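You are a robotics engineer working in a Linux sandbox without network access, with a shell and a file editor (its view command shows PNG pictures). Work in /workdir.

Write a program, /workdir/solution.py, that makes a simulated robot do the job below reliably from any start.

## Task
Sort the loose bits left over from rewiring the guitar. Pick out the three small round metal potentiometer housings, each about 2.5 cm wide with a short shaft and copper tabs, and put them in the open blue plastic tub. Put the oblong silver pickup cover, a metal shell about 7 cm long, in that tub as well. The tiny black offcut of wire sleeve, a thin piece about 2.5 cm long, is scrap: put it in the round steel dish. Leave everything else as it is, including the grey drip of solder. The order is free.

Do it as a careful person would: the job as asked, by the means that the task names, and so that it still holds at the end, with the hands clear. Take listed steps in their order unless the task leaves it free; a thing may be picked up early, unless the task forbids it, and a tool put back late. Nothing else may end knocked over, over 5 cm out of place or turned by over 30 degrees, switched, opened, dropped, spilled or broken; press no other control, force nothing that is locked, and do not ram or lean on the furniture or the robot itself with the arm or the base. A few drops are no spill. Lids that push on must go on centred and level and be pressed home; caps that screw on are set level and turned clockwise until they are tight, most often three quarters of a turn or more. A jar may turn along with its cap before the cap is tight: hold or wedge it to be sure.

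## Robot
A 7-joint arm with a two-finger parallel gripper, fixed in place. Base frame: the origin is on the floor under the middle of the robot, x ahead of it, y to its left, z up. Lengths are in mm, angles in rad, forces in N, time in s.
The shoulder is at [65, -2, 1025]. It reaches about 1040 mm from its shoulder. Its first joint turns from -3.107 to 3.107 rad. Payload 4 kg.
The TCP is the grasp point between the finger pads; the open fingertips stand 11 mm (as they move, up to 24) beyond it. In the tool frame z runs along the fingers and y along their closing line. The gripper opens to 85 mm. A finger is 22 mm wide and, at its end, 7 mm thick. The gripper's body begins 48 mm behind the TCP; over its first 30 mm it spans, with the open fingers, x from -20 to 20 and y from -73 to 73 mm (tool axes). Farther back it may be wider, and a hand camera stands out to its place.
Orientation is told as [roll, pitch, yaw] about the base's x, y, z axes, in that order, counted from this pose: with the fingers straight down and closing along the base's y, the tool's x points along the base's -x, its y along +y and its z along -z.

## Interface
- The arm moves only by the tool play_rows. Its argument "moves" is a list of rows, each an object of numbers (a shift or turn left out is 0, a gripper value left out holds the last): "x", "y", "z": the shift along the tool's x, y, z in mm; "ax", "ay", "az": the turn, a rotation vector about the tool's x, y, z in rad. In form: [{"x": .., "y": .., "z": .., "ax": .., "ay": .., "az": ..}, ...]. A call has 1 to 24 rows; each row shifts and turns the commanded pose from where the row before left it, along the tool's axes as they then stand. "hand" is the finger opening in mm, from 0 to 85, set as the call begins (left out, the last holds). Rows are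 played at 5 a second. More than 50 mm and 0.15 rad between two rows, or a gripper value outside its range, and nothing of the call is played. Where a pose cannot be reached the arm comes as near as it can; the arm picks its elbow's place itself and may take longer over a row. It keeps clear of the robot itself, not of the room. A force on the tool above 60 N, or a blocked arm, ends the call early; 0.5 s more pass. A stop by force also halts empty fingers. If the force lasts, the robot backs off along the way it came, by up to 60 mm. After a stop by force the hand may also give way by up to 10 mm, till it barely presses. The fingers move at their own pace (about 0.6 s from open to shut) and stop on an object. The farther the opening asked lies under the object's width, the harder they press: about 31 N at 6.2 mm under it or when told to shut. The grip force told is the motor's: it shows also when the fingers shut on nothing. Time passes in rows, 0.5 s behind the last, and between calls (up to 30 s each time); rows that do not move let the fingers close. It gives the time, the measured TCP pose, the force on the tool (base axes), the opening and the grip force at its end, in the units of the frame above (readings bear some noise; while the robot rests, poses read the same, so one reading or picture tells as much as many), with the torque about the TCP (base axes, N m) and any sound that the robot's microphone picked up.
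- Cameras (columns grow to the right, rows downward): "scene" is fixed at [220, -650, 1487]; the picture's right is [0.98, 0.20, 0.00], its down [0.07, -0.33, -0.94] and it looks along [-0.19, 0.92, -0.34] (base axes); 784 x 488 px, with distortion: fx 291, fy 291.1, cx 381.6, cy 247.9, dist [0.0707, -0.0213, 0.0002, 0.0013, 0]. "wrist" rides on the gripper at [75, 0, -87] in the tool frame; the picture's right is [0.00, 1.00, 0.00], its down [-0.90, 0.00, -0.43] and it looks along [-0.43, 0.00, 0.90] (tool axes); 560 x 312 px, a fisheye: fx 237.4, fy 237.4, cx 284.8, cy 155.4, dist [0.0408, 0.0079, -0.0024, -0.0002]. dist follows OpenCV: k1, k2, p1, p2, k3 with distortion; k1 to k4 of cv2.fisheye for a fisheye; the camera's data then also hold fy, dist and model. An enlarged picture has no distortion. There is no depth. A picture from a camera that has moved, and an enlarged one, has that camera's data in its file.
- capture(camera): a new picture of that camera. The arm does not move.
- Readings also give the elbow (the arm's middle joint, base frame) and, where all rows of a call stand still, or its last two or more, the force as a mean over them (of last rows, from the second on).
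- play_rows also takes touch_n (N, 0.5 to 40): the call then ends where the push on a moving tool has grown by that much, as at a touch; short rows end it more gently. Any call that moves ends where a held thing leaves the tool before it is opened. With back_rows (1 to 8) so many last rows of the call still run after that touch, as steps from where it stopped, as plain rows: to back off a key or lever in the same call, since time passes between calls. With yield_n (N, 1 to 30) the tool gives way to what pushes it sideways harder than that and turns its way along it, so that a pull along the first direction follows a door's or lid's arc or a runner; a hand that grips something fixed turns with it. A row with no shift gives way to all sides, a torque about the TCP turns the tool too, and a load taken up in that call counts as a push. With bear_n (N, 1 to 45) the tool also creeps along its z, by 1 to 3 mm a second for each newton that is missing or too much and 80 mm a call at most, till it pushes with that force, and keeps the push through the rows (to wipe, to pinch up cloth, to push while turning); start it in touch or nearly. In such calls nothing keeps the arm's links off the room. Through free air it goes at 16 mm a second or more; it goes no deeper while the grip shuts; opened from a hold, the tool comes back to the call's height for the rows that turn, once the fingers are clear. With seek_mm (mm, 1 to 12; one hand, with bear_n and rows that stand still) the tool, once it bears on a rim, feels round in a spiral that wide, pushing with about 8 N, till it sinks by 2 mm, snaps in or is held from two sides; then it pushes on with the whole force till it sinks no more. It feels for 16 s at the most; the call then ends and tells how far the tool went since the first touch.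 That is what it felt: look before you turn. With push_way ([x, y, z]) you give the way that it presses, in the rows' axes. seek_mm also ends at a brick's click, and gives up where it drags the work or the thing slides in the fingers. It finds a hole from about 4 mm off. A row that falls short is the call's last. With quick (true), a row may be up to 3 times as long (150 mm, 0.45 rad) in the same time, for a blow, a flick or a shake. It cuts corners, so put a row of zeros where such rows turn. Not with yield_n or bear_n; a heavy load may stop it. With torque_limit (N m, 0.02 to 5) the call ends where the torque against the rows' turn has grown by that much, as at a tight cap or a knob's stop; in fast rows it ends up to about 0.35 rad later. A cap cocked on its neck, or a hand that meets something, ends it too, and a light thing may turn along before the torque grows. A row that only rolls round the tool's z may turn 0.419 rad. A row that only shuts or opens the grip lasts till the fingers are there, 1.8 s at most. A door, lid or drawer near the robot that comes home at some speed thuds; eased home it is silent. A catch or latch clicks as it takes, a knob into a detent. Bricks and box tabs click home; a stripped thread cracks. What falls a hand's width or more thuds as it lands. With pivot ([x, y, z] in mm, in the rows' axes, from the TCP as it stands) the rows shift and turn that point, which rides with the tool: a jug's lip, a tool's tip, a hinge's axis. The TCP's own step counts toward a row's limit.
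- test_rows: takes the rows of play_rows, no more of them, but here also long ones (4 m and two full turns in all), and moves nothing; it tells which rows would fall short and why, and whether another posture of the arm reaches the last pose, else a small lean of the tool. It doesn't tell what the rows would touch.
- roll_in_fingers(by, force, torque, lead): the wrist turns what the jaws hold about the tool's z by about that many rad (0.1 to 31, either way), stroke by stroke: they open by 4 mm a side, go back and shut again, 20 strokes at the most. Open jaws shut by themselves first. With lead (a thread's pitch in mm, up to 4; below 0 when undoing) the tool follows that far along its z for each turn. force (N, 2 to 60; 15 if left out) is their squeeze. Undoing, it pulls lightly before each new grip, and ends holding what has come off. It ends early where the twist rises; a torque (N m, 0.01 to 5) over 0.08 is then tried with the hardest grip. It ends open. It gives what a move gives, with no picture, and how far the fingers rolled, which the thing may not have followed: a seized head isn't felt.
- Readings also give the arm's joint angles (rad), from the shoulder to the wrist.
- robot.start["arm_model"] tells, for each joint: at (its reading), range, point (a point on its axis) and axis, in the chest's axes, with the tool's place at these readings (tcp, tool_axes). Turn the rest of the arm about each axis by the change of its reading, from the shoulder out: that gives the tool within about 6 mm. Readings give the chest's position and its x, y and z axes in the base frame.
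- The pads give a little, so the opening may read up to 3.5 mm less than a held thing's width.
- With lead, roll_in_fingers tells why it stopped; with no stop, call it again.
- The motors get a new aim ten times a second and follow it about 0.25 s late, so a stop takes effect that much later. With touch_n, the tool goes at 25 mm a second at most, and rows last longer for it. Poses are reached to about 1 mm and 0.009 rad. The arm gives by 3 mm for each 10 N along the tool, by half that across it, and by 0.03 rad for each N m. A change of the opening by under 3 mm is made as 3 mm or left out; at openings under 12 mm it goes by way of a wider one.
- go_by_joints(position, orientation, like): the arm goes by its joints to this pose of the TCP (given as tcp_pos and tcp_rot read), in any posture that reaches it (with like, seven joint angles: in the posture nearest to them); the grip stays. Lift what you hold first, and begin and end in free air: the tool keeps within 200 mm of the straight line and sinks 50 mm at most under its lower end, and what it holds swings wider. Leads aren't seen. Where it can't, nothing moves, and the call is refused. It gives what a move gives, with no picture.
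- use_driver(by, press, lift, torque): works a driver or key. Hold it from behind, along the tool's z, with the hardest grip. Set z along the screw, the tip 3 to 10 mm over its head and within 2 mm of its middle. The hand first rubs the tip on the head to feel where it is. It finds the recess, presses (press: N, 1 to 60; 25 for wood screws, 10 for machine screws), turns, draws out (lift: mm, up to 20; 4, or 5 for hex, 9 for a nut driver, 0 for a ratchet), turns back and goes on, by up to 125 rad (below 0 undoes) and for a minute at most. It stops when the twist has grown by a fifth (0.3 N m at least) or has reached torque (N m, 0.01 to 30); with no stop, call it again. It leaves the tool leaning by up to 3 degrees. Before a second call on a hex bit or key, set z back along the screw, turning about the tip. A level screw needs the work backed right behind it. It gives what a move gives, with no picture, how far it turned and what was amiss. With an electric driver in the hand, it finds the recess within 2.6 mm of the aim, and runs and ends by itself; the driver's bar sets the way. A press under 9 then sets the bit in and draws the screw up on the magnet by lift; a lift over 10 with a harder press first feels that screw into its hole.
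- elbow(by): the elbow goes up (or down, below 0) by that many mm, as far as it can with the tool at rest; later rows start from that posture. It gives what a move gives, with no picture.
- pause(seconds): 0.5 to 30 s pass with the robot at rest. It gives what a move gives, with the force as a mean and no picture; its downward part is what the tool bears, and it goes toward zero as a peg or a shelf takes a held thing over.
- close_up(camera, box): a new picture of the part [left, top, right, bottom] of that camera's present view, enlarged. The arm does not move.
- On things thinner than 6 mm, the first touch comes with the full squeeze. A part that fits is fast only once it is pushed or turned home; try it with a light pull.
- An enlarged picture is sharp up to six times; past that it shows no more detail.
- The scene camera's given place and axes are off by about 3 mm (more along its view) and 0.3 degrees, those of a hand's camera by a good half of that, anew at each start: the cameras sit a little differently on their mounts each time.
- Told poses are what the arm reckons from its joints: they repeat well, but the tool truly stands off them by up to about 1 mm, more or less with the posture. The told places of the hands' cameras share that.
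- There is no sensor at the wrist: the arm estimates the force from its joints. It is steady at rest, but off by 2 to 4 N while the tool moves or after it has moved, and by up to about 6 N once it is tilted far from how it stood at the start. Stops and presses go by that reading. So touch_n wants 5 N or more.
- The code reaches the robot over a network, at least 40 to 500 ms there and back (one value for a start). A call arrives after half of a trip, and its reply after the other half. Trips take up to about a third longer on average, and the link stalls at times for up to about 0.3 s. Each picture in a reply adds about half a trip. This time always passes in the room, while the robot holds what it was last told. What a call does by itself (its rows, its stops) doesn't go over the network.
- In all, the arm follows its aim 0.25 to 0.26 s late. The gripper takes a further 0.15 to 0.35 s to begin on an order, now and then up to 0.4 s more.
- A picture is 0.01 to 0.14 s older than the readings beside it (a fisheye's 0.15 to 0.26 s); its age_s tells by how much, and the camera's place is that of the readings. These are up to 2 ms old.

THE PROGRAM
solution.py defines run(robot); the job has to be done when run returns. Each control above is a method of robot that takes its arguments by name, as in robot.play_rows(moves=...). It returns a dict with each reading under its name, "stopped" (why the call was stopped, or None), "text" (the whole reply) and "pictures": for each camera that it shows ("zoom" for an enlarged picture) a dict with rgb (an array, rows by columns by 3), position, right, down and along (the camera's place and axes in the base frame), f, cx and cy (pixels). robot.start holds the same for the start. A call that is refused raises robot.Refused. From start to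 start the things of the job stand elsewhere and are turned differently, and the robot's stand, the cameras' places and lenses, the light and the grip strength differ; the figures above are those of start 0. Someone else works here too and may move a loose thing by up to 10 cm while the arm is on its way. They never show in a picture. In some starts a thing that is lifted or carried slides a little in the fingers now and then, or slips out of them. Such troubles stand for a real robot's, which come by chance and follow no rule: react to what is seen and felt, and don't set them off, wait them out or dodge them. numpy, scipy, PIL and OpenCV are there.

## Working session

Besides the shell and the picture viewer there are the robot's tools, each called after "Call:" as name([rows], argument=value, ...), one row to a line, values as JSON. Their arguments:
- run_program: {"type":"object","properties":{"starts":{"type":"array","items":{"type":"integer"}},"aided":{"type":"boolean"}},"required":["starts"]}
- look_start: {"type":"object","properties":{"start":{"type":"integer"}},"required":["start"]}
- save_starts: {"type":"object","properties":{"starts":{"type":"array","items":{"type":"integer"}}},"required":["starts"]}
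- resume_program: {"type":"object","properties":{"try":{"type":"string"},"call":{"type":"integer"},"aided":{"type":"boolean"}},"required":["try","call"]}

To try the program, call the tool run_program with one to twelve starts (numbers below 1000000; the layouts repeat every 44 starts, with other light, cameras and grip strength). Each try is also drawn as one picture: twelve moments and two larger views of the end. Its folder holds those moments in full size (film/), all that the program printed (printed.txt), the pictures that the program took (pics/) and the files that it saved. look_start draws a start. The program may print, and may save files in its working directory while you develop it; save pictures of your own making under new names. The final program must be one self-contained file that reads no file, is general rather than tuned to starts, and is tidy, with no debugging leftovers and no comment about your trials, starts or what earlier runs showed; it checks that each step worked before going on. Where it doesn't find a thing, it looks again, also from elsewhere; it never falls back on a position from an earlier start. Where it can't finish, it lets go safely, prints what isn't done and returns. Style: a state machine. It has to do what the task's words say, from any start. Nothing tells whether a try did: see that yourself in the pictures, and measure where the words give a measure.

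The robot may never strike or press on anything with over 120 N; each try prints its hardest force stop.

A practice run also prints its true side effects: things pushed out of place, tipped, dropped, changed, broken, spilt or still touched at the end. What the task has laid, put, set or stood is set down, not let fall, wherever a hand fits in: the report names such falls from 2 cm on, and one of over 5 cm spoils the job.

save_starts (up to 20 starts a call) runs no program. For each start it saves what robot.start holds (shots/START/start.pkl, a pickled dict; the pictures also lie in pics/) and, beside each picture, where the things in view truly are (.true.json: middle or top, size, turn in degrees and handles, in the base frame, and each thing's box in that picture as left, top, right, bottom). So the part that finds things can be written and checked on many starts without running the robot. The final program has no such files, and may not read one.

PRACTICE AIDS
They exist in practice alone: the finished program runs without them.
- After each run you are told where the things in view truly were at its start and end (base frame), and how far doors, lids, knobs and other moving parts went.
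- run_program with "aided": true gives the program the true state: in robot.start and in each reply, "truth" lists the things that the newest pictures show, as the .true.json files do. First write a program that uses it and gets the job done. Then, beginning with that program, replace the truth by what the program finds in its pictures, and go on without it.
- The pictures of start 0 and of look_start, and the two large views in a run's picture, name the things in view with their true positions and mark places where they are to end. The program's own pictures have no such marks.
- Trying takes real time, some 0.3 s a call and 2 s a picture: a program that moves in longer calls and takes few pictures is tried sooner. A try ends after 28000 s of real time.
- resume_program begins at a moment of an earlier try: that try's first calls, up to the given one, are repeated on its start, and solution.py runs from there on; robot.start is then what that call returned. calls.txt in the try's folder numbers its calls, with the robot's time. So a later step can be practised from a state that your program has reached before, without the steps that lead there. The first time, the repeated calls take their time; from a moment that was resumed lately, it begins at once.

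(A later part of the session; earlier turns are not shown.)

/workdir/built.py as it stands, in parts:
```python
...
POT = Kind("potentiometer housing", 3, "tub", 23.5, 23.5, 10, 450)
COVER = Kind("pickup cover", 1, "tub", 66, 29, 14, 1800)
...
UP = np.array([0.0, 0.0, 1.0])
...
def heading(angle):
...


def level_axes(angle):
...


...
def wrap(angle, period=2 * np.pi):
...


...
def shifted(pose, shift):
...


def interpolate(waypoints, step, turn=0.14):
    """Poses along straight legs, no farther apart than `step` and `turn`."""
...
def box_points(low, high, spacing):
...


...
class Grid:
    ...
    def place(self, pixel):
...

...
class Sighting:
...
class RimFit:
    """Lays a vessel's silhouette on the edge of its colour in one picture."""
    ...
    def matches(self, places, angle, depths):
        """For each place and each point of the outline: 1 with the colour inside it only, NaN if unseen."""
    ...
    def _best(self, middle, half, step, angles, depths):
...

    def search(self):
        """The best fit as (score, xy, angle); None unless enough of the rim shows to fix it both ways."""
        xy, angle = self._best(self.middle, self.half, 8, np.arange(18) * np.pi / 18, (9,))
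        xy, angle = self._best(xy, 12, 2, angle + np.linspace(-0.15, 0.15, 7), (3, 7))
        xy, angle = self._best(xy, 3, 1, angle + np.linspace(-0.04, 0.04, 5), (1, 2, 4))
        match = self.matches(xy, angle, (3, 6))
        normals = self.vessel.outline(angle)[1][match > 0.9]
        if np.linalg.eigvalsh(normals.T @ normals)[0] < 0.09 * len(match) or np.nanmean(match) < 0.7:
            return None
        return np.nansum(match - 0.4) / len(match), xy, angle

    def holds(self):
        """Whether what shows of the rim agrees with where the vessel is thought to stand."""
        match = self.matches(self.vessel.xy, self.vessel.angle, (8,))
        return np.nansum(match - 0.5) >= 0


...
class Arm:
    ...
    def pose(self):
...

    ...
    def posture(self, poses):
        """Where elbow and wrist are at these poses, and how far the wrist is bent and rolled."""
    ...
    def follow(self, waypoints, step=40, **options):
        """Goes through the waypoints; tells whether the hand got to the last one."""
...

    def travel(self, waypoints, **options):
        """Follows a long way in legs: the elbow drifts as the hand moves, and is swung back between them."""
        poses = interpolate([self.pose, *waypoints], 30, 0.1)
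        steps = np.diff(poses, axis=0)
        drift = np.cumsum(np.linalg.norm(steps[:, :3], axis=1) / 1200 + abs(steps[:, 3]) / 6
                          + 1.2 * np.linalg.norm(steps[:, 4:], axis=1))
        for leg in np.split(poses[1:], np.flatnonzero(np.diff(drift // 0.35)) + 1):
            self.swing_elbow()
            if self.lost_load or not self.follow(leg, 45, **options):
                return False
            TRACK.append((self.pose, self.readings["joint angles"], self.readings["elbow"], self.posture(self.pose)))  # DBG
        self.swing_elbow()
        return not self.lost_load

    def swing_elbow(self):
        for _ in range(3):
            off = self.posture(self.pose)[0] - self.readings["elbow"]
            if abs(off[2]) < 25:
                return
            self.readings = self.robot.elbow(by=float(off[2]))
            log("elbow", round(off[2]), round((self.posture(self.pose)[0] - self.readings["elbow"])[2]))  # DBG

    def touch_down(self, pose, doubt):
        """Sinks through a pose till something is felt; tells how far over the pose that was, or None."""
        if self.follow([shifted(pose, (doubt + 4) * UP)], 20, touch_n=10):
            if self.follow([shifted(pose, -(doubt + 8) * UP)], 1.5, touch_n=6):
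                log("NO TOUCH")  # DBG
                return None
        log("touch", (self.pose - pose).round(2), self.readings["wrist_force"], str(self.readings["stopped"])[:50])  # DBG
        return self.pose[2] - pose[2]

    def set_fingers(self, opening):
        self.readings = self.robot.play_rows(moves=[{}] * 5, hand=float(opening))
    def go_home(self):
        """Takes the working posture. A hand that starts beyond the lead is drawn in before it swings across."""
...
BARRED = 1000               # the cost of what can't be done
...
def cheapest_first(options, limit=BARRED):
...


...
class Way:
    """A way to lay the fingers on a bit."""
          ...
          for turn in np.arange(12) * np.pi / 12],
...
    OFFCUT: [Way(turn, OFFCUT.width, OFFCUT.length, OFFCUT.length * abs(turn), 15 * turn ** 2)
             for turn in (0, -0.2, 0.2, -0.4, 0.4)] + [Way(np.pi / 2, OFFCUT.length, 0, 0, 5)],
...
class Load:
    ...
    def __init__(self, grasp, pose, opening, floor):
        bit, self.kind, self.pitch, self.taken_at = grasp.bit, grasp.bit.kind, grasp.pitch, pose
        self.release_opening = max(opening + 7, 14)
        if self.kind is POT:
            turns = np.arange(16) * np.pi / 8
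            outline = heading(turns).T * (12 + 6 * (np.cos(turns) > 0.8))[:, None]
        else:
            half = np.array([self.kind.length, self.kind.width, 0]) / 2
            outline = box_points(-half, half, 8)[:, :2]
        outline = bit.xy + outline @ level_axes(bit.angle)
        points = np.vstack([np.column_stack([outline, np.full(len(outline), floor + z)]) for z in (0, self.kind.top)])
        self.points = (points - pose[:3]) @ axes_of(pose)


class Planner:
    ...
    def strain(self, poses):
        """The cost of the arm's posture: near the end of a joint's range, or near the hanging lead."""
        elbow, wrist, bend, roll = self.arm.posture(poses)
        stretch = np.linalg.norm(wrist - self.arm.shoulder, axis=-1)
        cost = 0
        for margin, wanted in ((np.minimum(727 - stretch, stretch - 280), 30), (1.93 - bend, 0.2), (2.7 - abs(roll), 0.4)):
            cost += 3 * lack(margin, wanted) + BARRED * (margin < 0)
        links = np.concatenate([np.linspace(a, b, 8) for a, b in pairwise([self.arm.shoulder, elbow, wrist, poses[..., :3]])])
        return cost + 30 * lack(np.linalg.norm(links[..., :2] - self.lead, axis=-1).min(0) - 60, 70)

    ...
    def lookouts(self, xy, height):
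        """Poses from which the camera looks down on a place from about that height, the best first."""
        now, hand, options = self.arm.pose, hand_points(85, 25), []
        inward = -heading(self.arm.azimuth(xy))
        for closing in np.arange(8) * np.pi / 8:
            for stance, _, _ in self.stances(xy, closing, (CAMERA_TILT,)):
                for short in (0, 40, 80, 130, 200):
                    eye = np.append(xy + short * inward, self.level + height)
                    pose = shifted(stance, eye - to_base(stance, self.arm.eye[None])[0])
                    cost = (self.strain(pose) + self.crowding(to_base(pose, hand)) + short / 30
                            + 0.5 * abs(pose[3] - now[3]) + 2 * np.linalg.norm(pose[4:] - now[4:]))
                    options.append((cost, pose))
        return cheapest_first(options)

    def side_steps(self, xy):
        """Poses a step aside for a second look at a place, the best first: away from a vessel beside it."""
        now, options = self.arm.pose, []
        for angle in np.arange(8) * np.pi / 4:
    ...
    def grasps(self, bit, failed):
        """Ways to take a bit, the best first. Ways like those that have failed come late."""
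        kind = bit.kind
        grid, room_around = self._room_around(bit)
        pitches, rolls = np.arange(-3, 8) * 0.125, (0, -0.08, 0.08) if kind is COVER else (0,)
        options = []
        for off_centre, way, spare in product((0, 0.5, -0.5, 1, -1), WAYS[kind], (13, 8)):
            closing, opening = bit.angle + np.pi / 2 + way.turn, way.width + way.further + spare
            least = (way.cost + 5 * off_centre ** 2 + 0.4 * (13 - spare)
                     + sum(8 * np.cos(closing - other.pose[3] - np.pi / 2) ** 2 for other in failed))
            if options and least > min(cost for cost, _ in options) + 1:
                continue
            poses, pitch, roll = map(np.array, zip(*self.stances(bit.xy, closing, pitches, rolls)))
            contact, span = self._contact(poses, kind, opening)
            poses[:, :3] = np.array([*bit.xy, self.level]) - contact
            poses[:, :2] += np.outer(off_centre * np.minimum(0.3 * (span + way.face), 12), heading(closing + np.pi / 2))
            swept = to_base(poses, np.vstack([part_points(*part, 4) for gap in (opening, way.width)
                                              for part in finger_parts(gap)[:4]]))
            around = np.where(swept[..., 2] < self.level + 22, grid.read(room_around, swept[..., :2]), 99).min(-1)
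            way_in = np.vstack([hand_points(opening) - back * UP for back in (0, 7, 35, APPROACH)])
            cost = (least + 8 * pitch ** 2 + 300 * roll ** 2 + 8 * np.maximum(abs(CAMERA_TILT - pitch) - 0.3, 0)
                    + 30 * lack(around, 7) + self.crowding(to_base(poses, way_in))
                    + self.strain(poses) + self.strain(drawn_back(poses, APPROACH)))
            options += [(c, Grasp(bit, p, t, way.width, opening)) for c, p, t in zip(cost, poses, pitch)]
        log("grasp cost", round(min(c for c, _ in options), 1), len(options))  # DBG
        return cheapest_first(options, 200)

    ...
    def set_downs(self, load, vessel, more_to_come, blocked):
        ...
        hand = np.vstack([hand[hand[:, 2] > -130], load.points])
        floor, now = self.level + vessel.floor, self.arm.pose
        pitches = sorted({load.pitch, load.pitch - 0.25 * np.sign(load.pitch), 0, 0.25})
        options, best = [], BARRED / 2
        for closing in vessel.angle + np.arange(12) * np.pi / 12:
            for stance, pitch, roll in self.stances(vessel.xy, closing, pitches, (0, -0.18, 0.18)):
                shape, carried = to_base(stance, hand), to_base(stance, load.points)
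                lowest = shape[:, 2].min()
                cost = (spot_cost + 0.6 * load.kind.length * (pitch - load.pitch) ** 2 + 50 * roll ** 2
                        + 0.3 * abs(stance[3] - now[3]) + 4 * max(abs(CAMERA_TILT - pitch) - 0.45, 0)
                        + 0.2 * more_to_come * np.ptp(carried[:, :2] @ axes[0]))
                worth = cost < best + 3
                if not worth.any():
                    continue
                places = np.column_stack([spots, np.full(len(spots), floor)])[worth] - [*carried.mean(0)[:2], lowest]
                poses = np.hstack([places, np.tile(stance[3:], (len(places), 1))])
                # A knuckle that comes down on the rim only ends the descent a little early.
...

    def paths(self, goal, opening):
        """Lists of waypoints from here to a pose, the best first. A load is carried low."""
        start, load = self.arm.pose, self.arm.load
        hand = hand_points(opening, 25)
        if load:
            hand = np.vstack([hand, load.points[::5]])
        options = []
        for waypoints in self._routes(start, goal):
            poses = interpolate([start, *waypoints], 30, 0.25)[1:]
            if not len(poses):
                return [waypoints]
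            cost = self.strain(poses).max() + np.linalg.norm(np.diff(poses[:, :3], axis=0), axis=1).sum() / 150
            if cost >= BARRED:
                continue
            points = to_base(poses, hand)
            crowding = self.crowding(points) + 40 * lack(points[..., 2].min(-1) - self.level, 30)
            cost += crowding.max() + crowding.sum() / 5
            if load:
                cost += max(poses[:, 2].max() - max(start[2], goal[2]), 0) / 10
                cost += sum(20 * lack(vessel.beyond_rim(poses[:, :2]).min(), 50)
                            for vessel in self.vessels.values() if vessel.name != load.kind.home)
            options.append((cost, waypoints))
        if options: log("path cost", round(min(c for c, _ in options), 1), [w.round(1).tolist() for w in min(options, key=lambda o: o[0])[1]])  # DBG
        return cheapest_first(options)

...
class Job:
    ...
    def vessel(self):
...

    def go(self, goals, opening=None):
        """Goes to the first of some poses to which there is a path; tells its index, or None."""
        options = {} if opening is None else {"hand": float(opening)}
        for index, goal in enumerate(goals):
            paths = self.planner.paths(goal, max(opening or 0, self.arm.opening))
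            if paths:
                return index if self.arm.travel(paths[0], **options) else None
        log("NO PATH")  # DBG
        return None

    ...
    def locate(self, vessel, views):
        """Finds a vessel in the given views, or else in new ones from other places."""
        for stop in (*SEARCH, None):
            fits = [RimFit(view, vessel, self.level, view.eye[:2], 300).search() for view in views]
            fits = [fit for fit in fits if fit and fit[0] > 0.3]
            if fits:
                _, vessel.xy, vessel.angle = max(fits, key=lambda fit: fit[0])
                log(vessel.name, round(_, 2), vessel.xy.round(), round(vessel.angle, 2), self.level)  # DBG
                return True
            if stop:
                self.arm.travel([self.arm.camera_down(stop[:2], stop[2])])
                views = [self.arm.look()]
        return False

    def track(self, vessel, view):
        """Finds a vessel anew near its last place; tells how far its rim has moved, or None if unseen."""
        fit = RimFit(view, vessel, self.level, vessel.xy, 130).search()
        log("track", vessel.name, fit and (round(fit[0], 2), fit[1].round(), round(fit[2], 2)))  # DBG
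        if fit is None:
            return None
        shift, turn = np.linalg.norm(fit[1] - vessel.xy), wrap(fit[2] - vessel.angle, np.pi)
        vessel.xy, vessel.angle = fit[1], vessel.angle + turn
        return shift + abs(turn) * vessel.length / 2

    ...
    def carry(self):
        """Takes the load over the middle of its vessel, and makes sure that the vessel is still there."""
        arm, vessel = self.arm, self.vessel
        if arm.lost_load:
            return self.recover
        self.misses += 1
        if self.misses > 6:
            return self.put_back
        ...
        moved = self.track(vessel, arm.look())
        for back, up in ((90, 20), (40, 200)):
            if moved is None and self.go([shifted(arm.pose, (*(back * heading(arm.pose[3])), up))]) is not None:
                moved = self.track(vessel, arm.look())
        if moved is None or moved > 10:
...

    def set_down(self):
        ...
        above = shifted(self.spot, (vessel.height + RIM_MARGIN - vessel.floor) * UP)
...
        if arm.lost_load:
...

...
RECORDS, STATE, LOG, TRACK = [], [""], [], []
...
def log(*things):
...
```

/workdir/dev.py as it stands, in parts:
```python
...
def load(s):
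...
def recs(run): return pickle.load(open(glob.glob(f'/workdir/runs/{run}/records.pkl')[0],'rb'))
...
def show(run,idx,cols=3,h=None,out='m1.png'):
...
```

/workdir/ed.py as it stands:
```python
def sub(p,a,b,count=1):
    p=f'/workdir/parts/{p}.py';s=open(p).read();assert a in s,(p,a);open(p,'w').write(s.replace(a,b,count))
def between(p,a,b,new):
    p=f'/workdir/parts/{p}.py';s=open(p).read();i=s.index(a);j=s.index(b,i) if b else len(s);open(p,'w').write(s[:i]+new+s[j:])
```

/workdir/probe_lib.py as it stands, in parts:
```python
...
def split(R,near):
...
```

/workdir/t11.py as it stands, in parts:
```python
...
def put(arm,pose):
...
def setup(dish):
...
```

View /workdir/runs/013_start10/film.png

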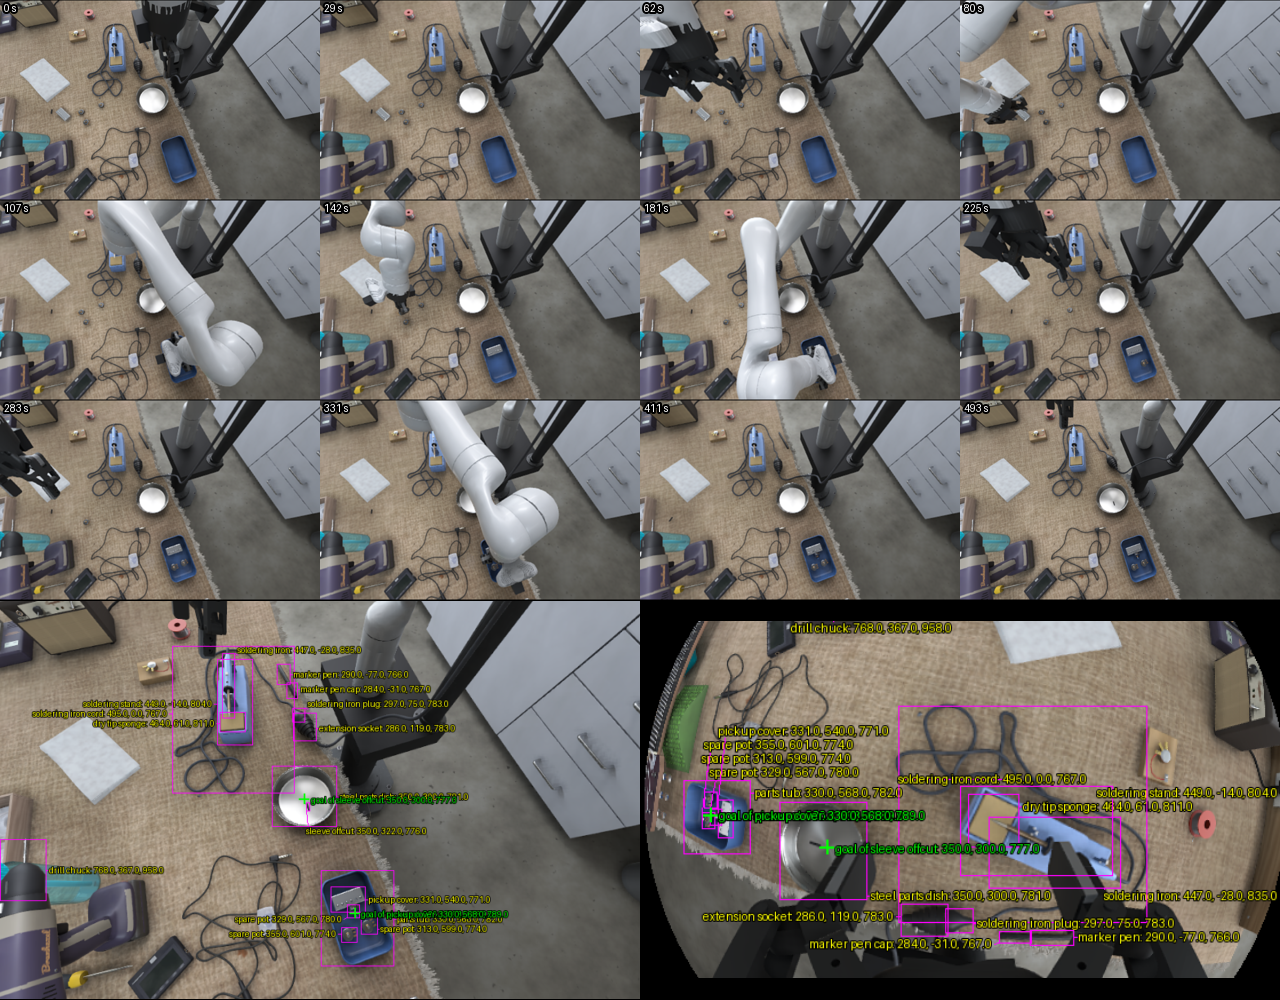

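```bash
cd /workdir && grep -vE '^track' runs/013_start10/log.txt | cut -c1-190 | sed 's/stopped in row.*//' | tail -42; python3 -c "
from dev import *
np.set_printoptions(suppress=True,precision=2,linewidth=200)
t=pickle.load(open('runs/013_start10/track.pkl','rb'))
lead=np.array([195,305])
for p,j,e,po in t[-16:]:
    L=np.concatenate([np.linspace(a,b,30) for a,b in pairwise([np.array([65,-2,1025.]),np.array(e),po[1],p[:3]])])
    print(p,j,e,po[0].round(),po[1].round(),'lead',np.linalg.norm(L[:,:2]-lead,axis=1).min().round())
r=recs('013_start10');show('013_start10',range(len(r)-9,len(r)),3,250)
"
```

```text
== carry 407.4 55
== recover 407.4 55
SLIP [882.7 199.6 820.2  -2.2   0.5   0.6]
== inspect 407.4 55
path cost 2.2 [[784.6, 159.5, 1059.5, -2.4, 0.3, 0.3]]
path cost 0.4 [[728.0, 217.0, 1060.3, -2.4, 0.3, 0.3]]
seen sleeve [([893.6, 216.4], [0.3, 0.3], -5), ([989.1, 101.2], [2.0], 0)]
== approach 413.3 57
grasp cost 4.7 814
path cost 1.6 [[861.9, 174.1, 832.6, -2.2, 0.5, 0.6]]
grasp [893.6 216.4] [888.46 209.5  785.01  -2.21   0.45   0.6 ] 0.75 17
near [([894.9, 215.3], 0.23)]
== pick 418.9 58
touch [ 0.37  0.28 -0.11 -0.    0.    0.01] [-1.2, 3.6, 2.2] 
shut 4.4 27.7 [-0.5, 3.3, 1.6] [ 0.4  0.1  0.1  0.  -0.  -0. ]
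== carry 431.8 58
set-down cost 0.8
path cost 3.6 [[540.8, 245.4, 840.1, -2.2, 0.4, 0.6], [346.7, 301.8, 840.1, -1.6, -0.0, 0.8]]
elbow -213 -7
elbow -48 -14
elbow -77 -9
elbow -51 3
spot [349.94 311.43 799.1   -1.57  -0.     0.75] 4.4
== set_down 455.9 59
touch [ 0.36  0.07  0.3   0.    0.   -0.  ] [-3.1, 3.4, 1.7] 
== take_stock 467.8 60
path cost 0.5 [[350.3, 266.4, 949.3, -1.6, 0.0, 0.4]]
elbow -106 -7
elbow -40 -6
contents [([0.0, 21.0], 78)] [1, 3, 1]
== choose 473.8 62
== review 473.8 62
path cost 1.6 [[329.3, 534.4, 949.3, -1.6, 0.0, 0.4]]
contents [([-27.0, -0.0], 2073), ([30.0, 19.0], 496), ([32.0, -23.0], 482)] [1, 3, 1]
path cost 1.6 [[350.3, 268.4, 949.3, -1.6, -0.0, 0.4]]
elbow -40 -10
contents [([0.0, 21.0], 79)] [1, 3, 1]
== choose 482.7 66
== park 482.7 66
path cost 1.3 [[450.0, 100.0, 1060.0, -2.9, 0.4, 0.1]]
elbow 40 4
== report 492.8 66
[ 784.6   160.4  1060.3    -2.36    0.31    0.31] [-0.117, 1.052, -1.279, 0.518, 0.906, 1.471, 0.358] [419.0, -52.1, 1238.8] [ 423.  -54. 1231.] [ 691.   68. 1341.] lead 322.0
[ 728.1   216.7  1059.5    -2.36    0.31    0.31] [-0.173, 0.972, -1.319, 0.853, 0.915, 1.351, 0.108] [397.0, -69.1, 1266.9] [ 410.  -74. 1246.] [ 634.  124. 1340.] lead 327.0
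[787.5  198.   958.8   -2.29   0.37   0.44] [-0.284, 1.169, -1.337, 0.948, 0.965, 1.065, 0.253] [426.1, -117.9, 1195.0] [ 431. -122. 1182.] [ 678.   69. 1218.] lead 332.0
[862.5  174.2  832.6   -2.21   0.45   0.6 ] [-0.309, 1.489, -1.431, 0.789, 1.016, 0.873, 0.611] [456.2, -138.0, 1065.3] [ 455. -134. 1083.] [ 735.    6. 1059.] lead 333.0
[541.3  244.5  839.9   -2.21   0.44   0.6 ] [-0.037, 0.679, -0.339, 2.124, 0.96, -0.34, -0.248] [321.8, -15.0, 1353.0] [ 394. -229. 1140.] [ 416.   76. 1068.] lead 313.0
[460.   268.8  840.2   -1.94   0.26   0.66] [1.087, 1.136, 1.422, 2.251, 1.311, -1.688, -0.792] [248.0, 335.0, 1196.0] [ 393. -225. 1148.] [ 386.   80. 1074.] lead 32.0
[379.   292.3  840.3   -1.68   0.07   0.72] [1.127, 1.054, 1.354, 2.334, 1.449, -1.698, -0.522] [228.1, 328.8, 1226.9] [ 400. -214. 1150.] [ 358.   88. 1072.] lead 19.0
[347.1  302.2  840.4   -1.57  -0.     0.75] [1.159, 1.133, 1.415, 2.36, 1.48, -1.848, -0.424] [223.0, 346.9, 1197.9] [ 405. -208. 1146.] [ 348.   90. 1067.] lead 9.0
[350.8  277.6  926.3   -1.57  -0.     0.52] [1.401, 0.923, 1.747, 2.19, 1.831, -1.703, -0.785] [130.1, 331.9, 1273.9] [ 373. -188. 1234.] [ 351.  122. 1195.] lead 25.0
[350.4  266.3  950.4   -1.57  -0.     0.44] [1.452, 0.92, 1.85, 2.117, 1.929, -1.738, -0.867] [112.9, 334.1, 1275.1] [ 366. -180. 1251.] [ 352.  133. 1230.] lead 31.0
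[328.4  534.7  948.7   -1.57   0.     0.44] [1.723, 1.105, 1.681, 1.602, 1.6, -1.611, -1.676] [15.1, 376.0, 1207.9] [ 420.  102. 1218.] [ 327.  402. 1229.] lead 86.0
[351.9  268.7  948.5   -1.57  -0.     0.45] [1.456, 0.878, 1.803, 2.121, 1.927, -1.682, -0.871] [110.9, 324.2, 1288.9] [ 367. -180. 1249.] [ 353.  132. 1227.] lead 37.0
[382.5  215.1  984.2   -1.98   0.13   0.34] [1.459, 0.88, 1.991, 2.079, 2.018, -1.674, -1.234] [111.1, 323.8, 1288.1] [ 332. -203. 1275.] [ 342.  111. 1273.] lead 43.0
[ 413.9   161.8  1018.4    -2.4     0.27    0.24] [1.4, 0.923, 2.157, 2.04, 2.044, -1.698, -1.553] [132.9, 331.0, 1274.0] [ 298. -222. 1292.] [ 331.   89. 1308.] lead 32.0
[ 445.1   109.2  1053.6    -2.82    0.41    0.13] [1.312, 0.956, 2.279, 2.002, 2.028, -1.703, -1.861] [164.0, 331.0, 1263.2] [ 268. -238. 1304.] [ 323.   70. 1336.] lead 14.0
[ 449.5    99.5  1060.2    -2.89    0.43    0.1 ] [1.403, 0.857, 2.231, 2.0, 2.087, -1.536, -1.99] [129.1, 314.1, 1297.0] [ 263. -239. 1305.] [ 320.   68. 1340.] lead 47.0
```

View /workdir/m1.png

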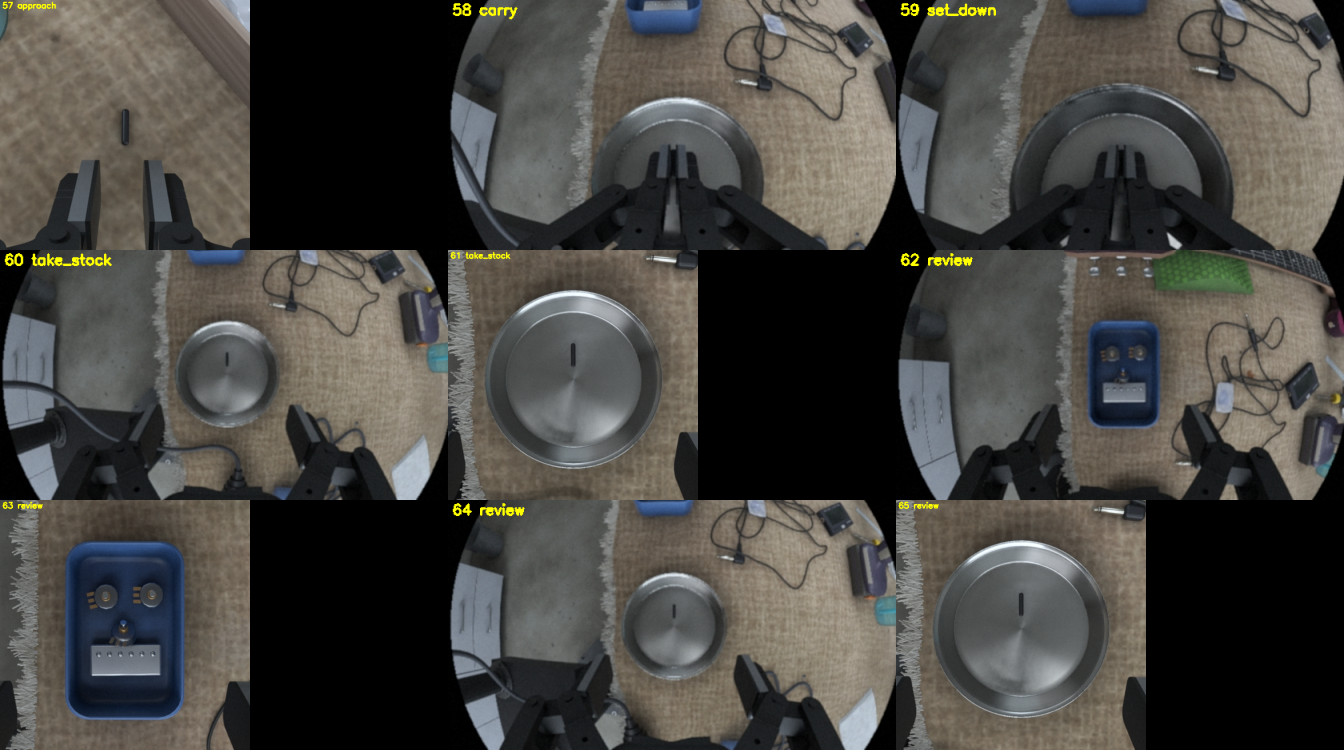

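```bash
cd /workdir && cat > t13.py <<'EOF'
from dev import *
import sys
np.set_printoptions(suppress=True,precision=2,linewidth=200)
S=np.array([65,-2,1025.])
def swivel(e,w):
    along=(w-S)/np.linalg.norm(w-S);right=np.cross(along,UP);right/=np.linalg.norm(right);up=np.cross(right,along)
    return np.arctan2((e-S)@right,(e-S)@up)
rows=[]
for f in sorted(glob.glob(sys.argv[1]+'/track.pkl')):
    t=pickle.load(open(f,'rb'));last=None
    for p,j,e,po in t:
        sw=swivel(np.array(e),po[1])
        if last is not None: rows.append((sw,f.split('/')[1],p,last[0],j,last[1],po[2],last[3][2],np.linalg.norm(po[1]-S),np.linalg.norm(last[3][1]-S)))
        last=(p,j,e,po)
        if sw<-0.3: break
rows.sort(key=lambda r:r[0])
print(len(rows),np.percentile([r[0] for r in rows],[0,0.5,1,2,5,10,50,90,99,100]))
for r in rows[:int(sys.argv[2])]+rows[-3:]: print(round(r[0],2),r[1],'from',r[3],'to',r[2],'q6 %.2f->%.2f bend %.2f->%.2f st %.0f->%.0f'%(r[5][5],r[4][5],r[7],r[6],r[9],r[8]))
EOF
python3 t13.py 'runs/01[123]_*' 22
```

```text
2212 [-1.14  0.91  0.96  1.    1.07  1.12  1.32  1.46  1.67  1.79]
-1.14 013_start10 from [541.3  244.5  839.9   -2.21   0.44   0.6 ] to [460.   268.8  840.2   -1.94   0.26   0.66] q6 -0.34->-1.69 bend 0.76->0.70 st 362->335
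0.23 013_start10 from [862.5  174.2  832.6   -2.21   0.45   0.6 ] to [541.3  244.5  839.9   -2.21   0.44   0.6 ] q6 0.87->-0.34 bend 0.84->0.76 st 671->362
0.74 012_start3 from [656.4  293.3  842.8   -1.52  -0.03   0.5 ] to [351.2  352.5  845.5   -1.57   0.     0.5 ] q6 1.14->0.38 bend 1.18->0.91 st 623->364
0.77 012_start0 from [720.2  203.6  831.3   -1.76   0.14   0.73] to [534.6  387.1  840.1   -1.89   0.17   0.69] q6 1.01->0.25 bend 0.94->0.69 st 616->467
0.79 013_start11 from [436.9  346.   839.1   -1.67   0.09   0.86] to [349.8  348.5  839.1   -1.57   0.     0.87] q6 -0.05->-0.17 bend 0.47->0.49 st 366->306
0.79 013_start11 from [691.3  313.3  825.2   -1.77   0.17   0.86] to [436.9  346.   839.1   -1.67   0.09   0.86] q6 0.72->-0.05 bend 0.68->0.47 st 586->366
0.85 012_start23 from [694.1  215.7  839.4   -1.8    0.14   0.61] to [466.1  457.5  852.1   -1.74   0.12   0.59] q6 1.03->0.46 bend 0.97->0.86 st 593->472
0.89 013_start17 from [699.8   94.1  849.6   -2.     0.06   0.11] to [377.9  237.6  838.5   -2.08   0.06   0.11] q6 1.39->0.94 bend 1.48->1.32 st 635->378
0.89 011_start45 from [ 648.9   233.4  1056.6    -2.05    0.16    0.31] to [ 642.4   238.1  1056.5    -2.53    0.32    0.19] q6 1.44->1.27 bend 1.53->1.51 st 642->606
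0.9 013_start17 from [555.8  264.9  999.5   -1.74  -0.09   0.29] to [531.1  255.5  933.1   -2.37   0.01   0.16] q6 1.49->1.23 bend 1.56->1.48 st 611->551
0.91 013_start18 from [485.6  347.4  997.7   -1.33  -0.19   0.24] to [476.3  325.8  927.    -1.94  -0.05   0.15] q6 1.53->1.25 bend 1.60->1.49 st 613->551
0.91 012_start0 from [761.3  170.4  829.8   -2.22   0.38   0.49] to [549.3  306.4  845.4   -2.34   0.37   0.42] q6 0.83->0.63 bend 0.85->1.00 st 590->425
0.92 013_start9 from [498.1  274.3  992.4   -1.31  -0.18   0.24] to [487.9  309.1  915.6   -1.9   -0.03   0.15] q6 1.53->1.23 bend 1.60->1.47 st 591->544
0.93 011_start46 from [ 630.9  -179.6   987.2    -2.61    0.11    0.28] to [ 634.   -172.5   917.3    -3.27    0.06    0.14] q6 1.56->1.39 bend 1.63->1.58 st 646->623
0.93 012_start1 from [645.4  177.   999.6   -1.98   0.14   0.34] to [636.1  204.9  940.3   -2.38   0.27   0.22] q6 1.32->1.04 bend 1.40->1.30 st 604->548
0.93 011_start16 from [ 657.9   205.7  1060.3    -2.05    0.12    0.29] to [ 648.7   216.1  1060.8    -2.53    0.23    0.14] q6 1.54->1.44 bend 1.61->1.63 st 659->636
0.94 013_start14 from [ 632.7   207.2  1003.7    -1.99    0.1     0.32] to [624.5  239.7  938.8   -2.5    0.21   0.18] q6 1.39->1.15 bend 1.46->1.40 st 613->570
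0.94 011_start46 from [ 621.1  -194.4   990.1    -2.49    0.15    0.26] to [ 622.8  -183.1   914.1    -3.11    0.13    0.09] q6 1.52->1.28 bend 1.58->1.50 st 634->592
0.94 012_start24 from [690.6  -17.5  990.3   -2.4    0.15   0.27] to [691.9   24.   915.4   -2.91   0.14   0.11] q6 1.45->1.28 bend 1.52->1.48 st 642->614
0.95 011_start19 from [596.4  245.1  981.8   -1.6   -0.08   0.29] to [588.5  255.9  888.2   -2.1    0.04   0.15] q6 1.50->1.22 bend 1.57->1.44 st 629->578
0.96 013_start11 from [343.8  631.8  850.    -0.82  -0.36   0.54] to [348.   636.   849.7   -1.17  -0.12   0.54] q6 0.95->0.72 bend 0.99->0.94 st 617->581
0.96 012_start3 from [ 757.    150.7  1062.3    -2.35    0.32    0.31] to [ 747.1   161.2  1002.1    -2.61    0.4     0.2 ] q6 1.39->1.14 bend 1.46->1.34 st 679->628
1.73 011_start12 from [317.5  542.1  949.6   -1.97   0.17   0.41] to [ 611.    272.4  1040.2    -1.96    0.17    0.41] q6 1.36->1.59 bend 1.31->1.35 st 509->597
1.76 012_start1 from [330.   489.6  948.3   -1.57   0.     0.45] to [ 549.6   149.9  1024.3    -1.57    0.      0.45] q6 1.20->1.64 bend 1.16->1.40 st 489->559
1.79 011_start5 from [317.9  542.5  952.    -1.96   0.17   0.41] to [ 554.4   216.9  1032.5    -1.96    0.17    0.41] q6 1.37->1.61 bend 1.31->1.28 st 510->533
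```

```bash
cd /workdir && grep -E '^track' runs/013_start11/log.txt | head -12; python3 -c "
from dev import *
show('013_start11',[22,23,24,25,26,27],3,250)
"
```

```text
track tub (0.16, array([357., 643.]), 0.0)
track tub None
track tub (0.33, array([327., 617.]), 1.57)
track tub (0.17, array([356., 643.]), -0.01)
track tub None
track tub (0.36, array([329., 617.]), 1.57)
track tub (0.18, array([356., 644.]), 0.01)
track tub None
track tub (0.34, array([328., 617.]), 1.57)
track tub (0.17, array([356., 643.]), -0.01)
track tub None
track tub (0.35, array([328., 617.]), 1.57)
```

View /workdir/m1.png

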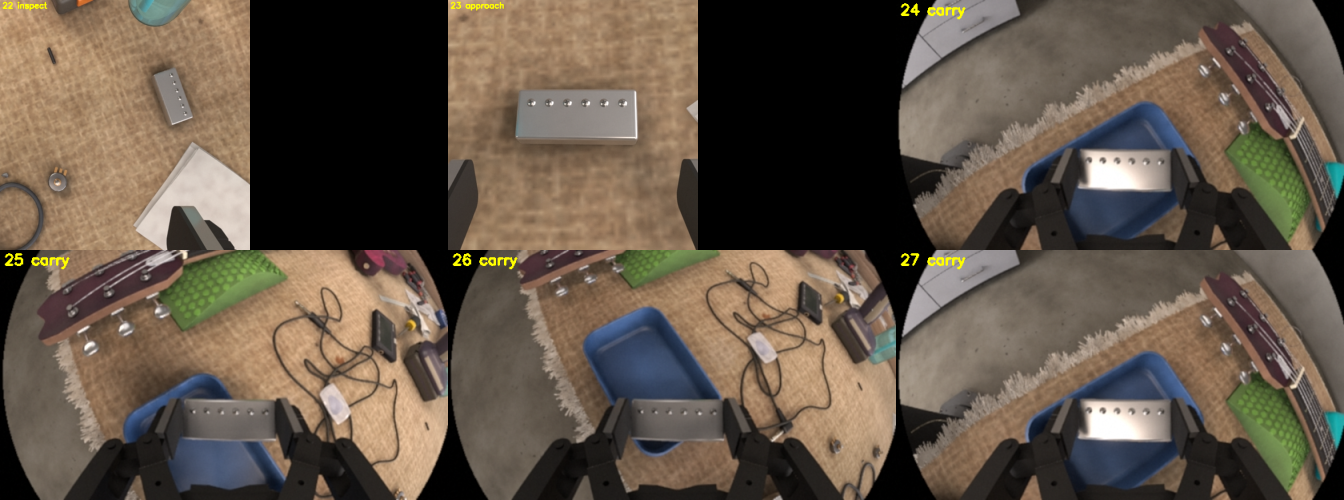

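```bash
cd /workdir && cat > e4.py <<'EOF'
from ed import *
between('30_find','    def search(self):','    def holds','''    def refine(self, xy, angle):
        """The best fit near a guess as (score, xy, angle); None unless enough of the rim shows to fix it both ways."""
        xy, angle = self._best(xy, 12, 2, angle + np.linspace(-0.15, 0.15, 7), (3, 7))
        xy, angle = self._best(xy, 3, 1, angle + np.linspace(-0.04, 0.04, 5), (1, 2, 4))
        match = self.matches(xy, angle, (3, 6))
        normals = self.vessel.outline(angle)[1][match > 0.9]
        if np.linalg.eigvalsh(normals.T @ normals)[0] < 0.09 * len(match) or np.nanmean(match) < 0.7:
            return None
        return np.nansum(match - 0.4) / len(match), xy, angle

    def search(self):
        """The best fit anywhere; None unless so much of the rim shows that it leaves no doubt."""
        fit = self.refine(*self._best(self.middle, self.half, 8, np.arange(18) * np.pi / 18, (9,)))
        return fit if fit and fit[0] > 0.26 else None

''')
sub('60_job','''            fits = [fit for fit in fits if fit and fit[0] > 0.3]
''','''            fits = [fit for fit in fits if fit]
''')
sub('60_job','''        fit = RimFit(view, vessel, self.level, vessel.xy, 130).search()
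''','''        rim = RimFit(view, vessel, self.level, vessel.xy, 130)
        fit = rim.search() or rim.refine(vessel.xy, vessel.angle)
''')
between('40_arm','    def travel','    def touch_down','''    def travel(self, waypoints, **options):
        """Follows a long way in legs: the elbow drifts as the hand moves, and is swung back between them."""
        poses = interpolate([self.pose, *waypoints], 30, 0.1)
        steps = np.diff(poses, axis=0)
        _, wrist, bend, _ = self.posture(poses)
        stretching = abs(np.diff(np.linalg.norm(wrist - self.shoulder, axis=1))) / np.clip(bend[1:], 0.3, 1.5)
        drift = np.cumsum(np.linalg.norm(steps[:, :3], axis=1) / 1500 + stretching / 400 + abs(steps[:, 3]) / 5
                          + 1.2 * np.linalg.norm(steps[:, 4:], axis=1))
        for leg in np.split(poses[1:], np.flatnonzero(np.diff(drift // 0.35)) + 1):
            if not self.swing_elbow() or self.lost_load or not self.follow(leg, 45, **options):
                return False
            TRACK.append((self.pose, self.readings["joint angles"], self.readings["elbow"], self.posture(self.pose)))  # DBG
        return self.swing_elbow() and not self.lost_load

    def swing_elbow(self):
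        """Brings the elbow back to its place. One that has drifted over the top is fetched by way of home."""
        for _ in range(3):
            wanted, wrist, _, _ = self.posture(self.pose)
            right = np.cross(wrist - self.shoulder, UP)
            if (self.readings["elbow"] - self.shoulder) @ right < 0.15 * (wanted - self.shoulder) @ right:
                log("FAILED ELBOW", self.pose.round(2), self.readings["joint angles"])  # DBG
                self.follow([shifted(self.pose, (self.HOME[2] - self.pose[2]) * UP)])
                self.go_home()
                return False
            off = wanted[2] - self.readings["elbow"][2]
            if abs(off) < 25:
                break
            self.readings = self.robot.elbow(by=float(off))
            log("elbow", round(off), round((self.posture(self.pose)[0] - self.readings["elbow"])[2]))  # DBG
        return True

''')
sub('50_plan','''        for margin, wanted in ((np.minimum(727 - stretch, stretch - 280), 30), (1.93 - bend, 0.2), (2.7 - abs(roll), 0.4)):
''','''        for margin, wanted in ((727 - stretch, 30), (stretch - 280, 80), (1.93 - bend, 0.2), (bend - 0.35, 0.6),
                               (2.7 - abs(roll), 0.4)):
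''')
sub('50_plan','''    COVER: [Way(0, COVER.width, COVER.length, 0, 0), Way(np.pi / 2, COVER.length, COVER.width, 0, 25)],
''','''    COVER: [Way(turn, COVER.width, COVER.length, 26 * abs(turn), 60 * turn ** 2)
            for turn in (0, -0.15, 0.15, -0.3, 0.3)] + [Way(np.pi / 2, COVER.length, COVER.width, 0, 25)],
''')
sub('50_plan','(0, -0.08, 0.08) if kind is COVER else (0,)','(0, -0.08, 0.08, -0.16, 0.16) if kind is COVER else (0,)')
sub('50_plan','''        if self.kind is POT:
            turns = np.arange(16) * np.pi / 8
            outline = heading(turns).T * (12 + 6 * (np.cos(turns) > 0.8))[:, None]
        else:
            half = np.array([self.kind.length, self.kind.width, 0]) / 2
            outline = box_points(-half, half, 8)[:, :2]
        outline = bit.xy + outline @ level_axes(bit.angle)
''','''        if self.kind is POT:
            turns = np.arange(16) * np.pi / 8
            outline = heading(turns).T * (12 + 6 * (np.cos(turns) > 0.8))[:, None] @ level_axes(bit.angle)
        else:
            half = np.array([self.kind.length, self.kind.width, 0]) / 2
            squared = bit.angle + wrap(pose[3] - bit.angle, np.pi / 2)      # by the pads, as they shut
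            outline = box_points(-half, half, 8)[:, :2] @ level_axes(squared)
        outline += bit.xy
''')
sub('50_plan','0.6 * load.kind.length * (pitch - load.pitch) ** 2','0.6 * np.ptp(load.points[:, 0]) * (pitch - load.pitch) ** 2')
sub('50_plan','    def paths(self, goal, opening):','    def paths(self, goal, opening, limit):')
sub('50_plan','''  # DBG
        return cheapest_first(options)

    @staticmethod
    def _routes''','''  # DBG
        return cheapest_first(options, limit)

    @staticmethod
    def _routes''')
sub('60_job','def go(self, goals, opening=None):','def go(self, goals, opening=None, limit=BARRED):')
sub('60_job','max(opening or 0, self.arm.opening))','max(opening or 0, self.arm.opening), limit)')
sub('60_job','''        for back, up in ((90, 20), (40, 200)):
            if moved is None and self.go([shifted(arm.pose, (*(back * heading(arm.pose[3])), up))]) is not None:
                moved''','''        over = arm.pose
        for back, up in ((80, 20), (40, 90), (0, 200)):
            if moved is None and self.go([shifted(over, (*(back * heading(over[3])), up))], limit=10) is not None:
                moved''')
sub('60_job','early = arm.touch_down(self.spot, 6) if arm.follow([above], 30) else None','early = arm.touch_down(self.spot, 6) if arm.travel([above]) else None')
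EOF
python3 e4.py && python3 -c "import dev" && cat > t14.py <<'EOF'
from t11 import *
for xy in ((821,269),(790,245),(850,200),(900,200),(940,150)):
    out=[]
    for ang in np.arange(6)*np.pi/6:
        j=setup((350,350));P=j.planner;put(j.arm,j.arm.HOME)
        gs=P.grasps(Sighting(COVER,np.array(xy,float),ang,0,None,None),[])
        if not gs: out.append('none');continue
        g=gs[0];out.append(f'{LOG[-1].split()[2]}/p{g.pitch:.1f}/r{g.pose[4:]@heading(g.pose[3]+np.pi/2):.2f}/t{wrap(g.pose[3]-ang,np.pi):.2f}')
    print(xy,*out)
EOF
python3 t14.py
```

```text
(821, 269) 1.1/p0.4/r-0.00/t0.00 1.1/p0.4/r-0.00/t0.00 2.0/p0.5/r-0.00/t-0.00 7.5/p0.6/r0.08/t-0.15 11.7/p0.6/r-0.08/t0.30 3.2/p0.6/r-0.00/t0.00
(790, 245) 0.5/p0.2/r-0.00/t-0.00 0.5/p0.2/r-0.00/t0.00 1.1/p0.4/r-0.00/t0.00 4.5/p0.4/r0.08/t-0.15 5.8/p0.5/r-0.08/t0.15 1.1/p0.4/r-0.00/t0.00
(850, 200) 1.2/p0.4/r-0.00/t0.00 1.3/p0.4/r0.00/t0.00 3.1/p0.6/r-0.00/t0.00 11.2/p0.6/r0.08/t-0.30 10.8/p0.6/r-0.08/t0.30 2.9/p0.5/r-0.00/t0.00
(900, 200) 3.0/p0.5/r-0.00/t0.00 3.2/p0.6/r-0.00/t0.00 6.3/p0.8/r-0.00/t-0.15 23.1/p0.9/r0.16/t-0.30 19.4/p0.8/r-0.16/t0.30 5.9/p0.6/r-0.00/t0.15
(940, 150) 3.5/p0.6/r-0.00/t-0.00 4.8/p0.6/r-0.00/t0.00 10.5/p0.8/r0.08/t-0.15 29.0/p0.6/r-0.00/t1.57 24.2/p0.9/r-0.16/t0.30 6.9/p0.8/r-0.00/t0.15
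```

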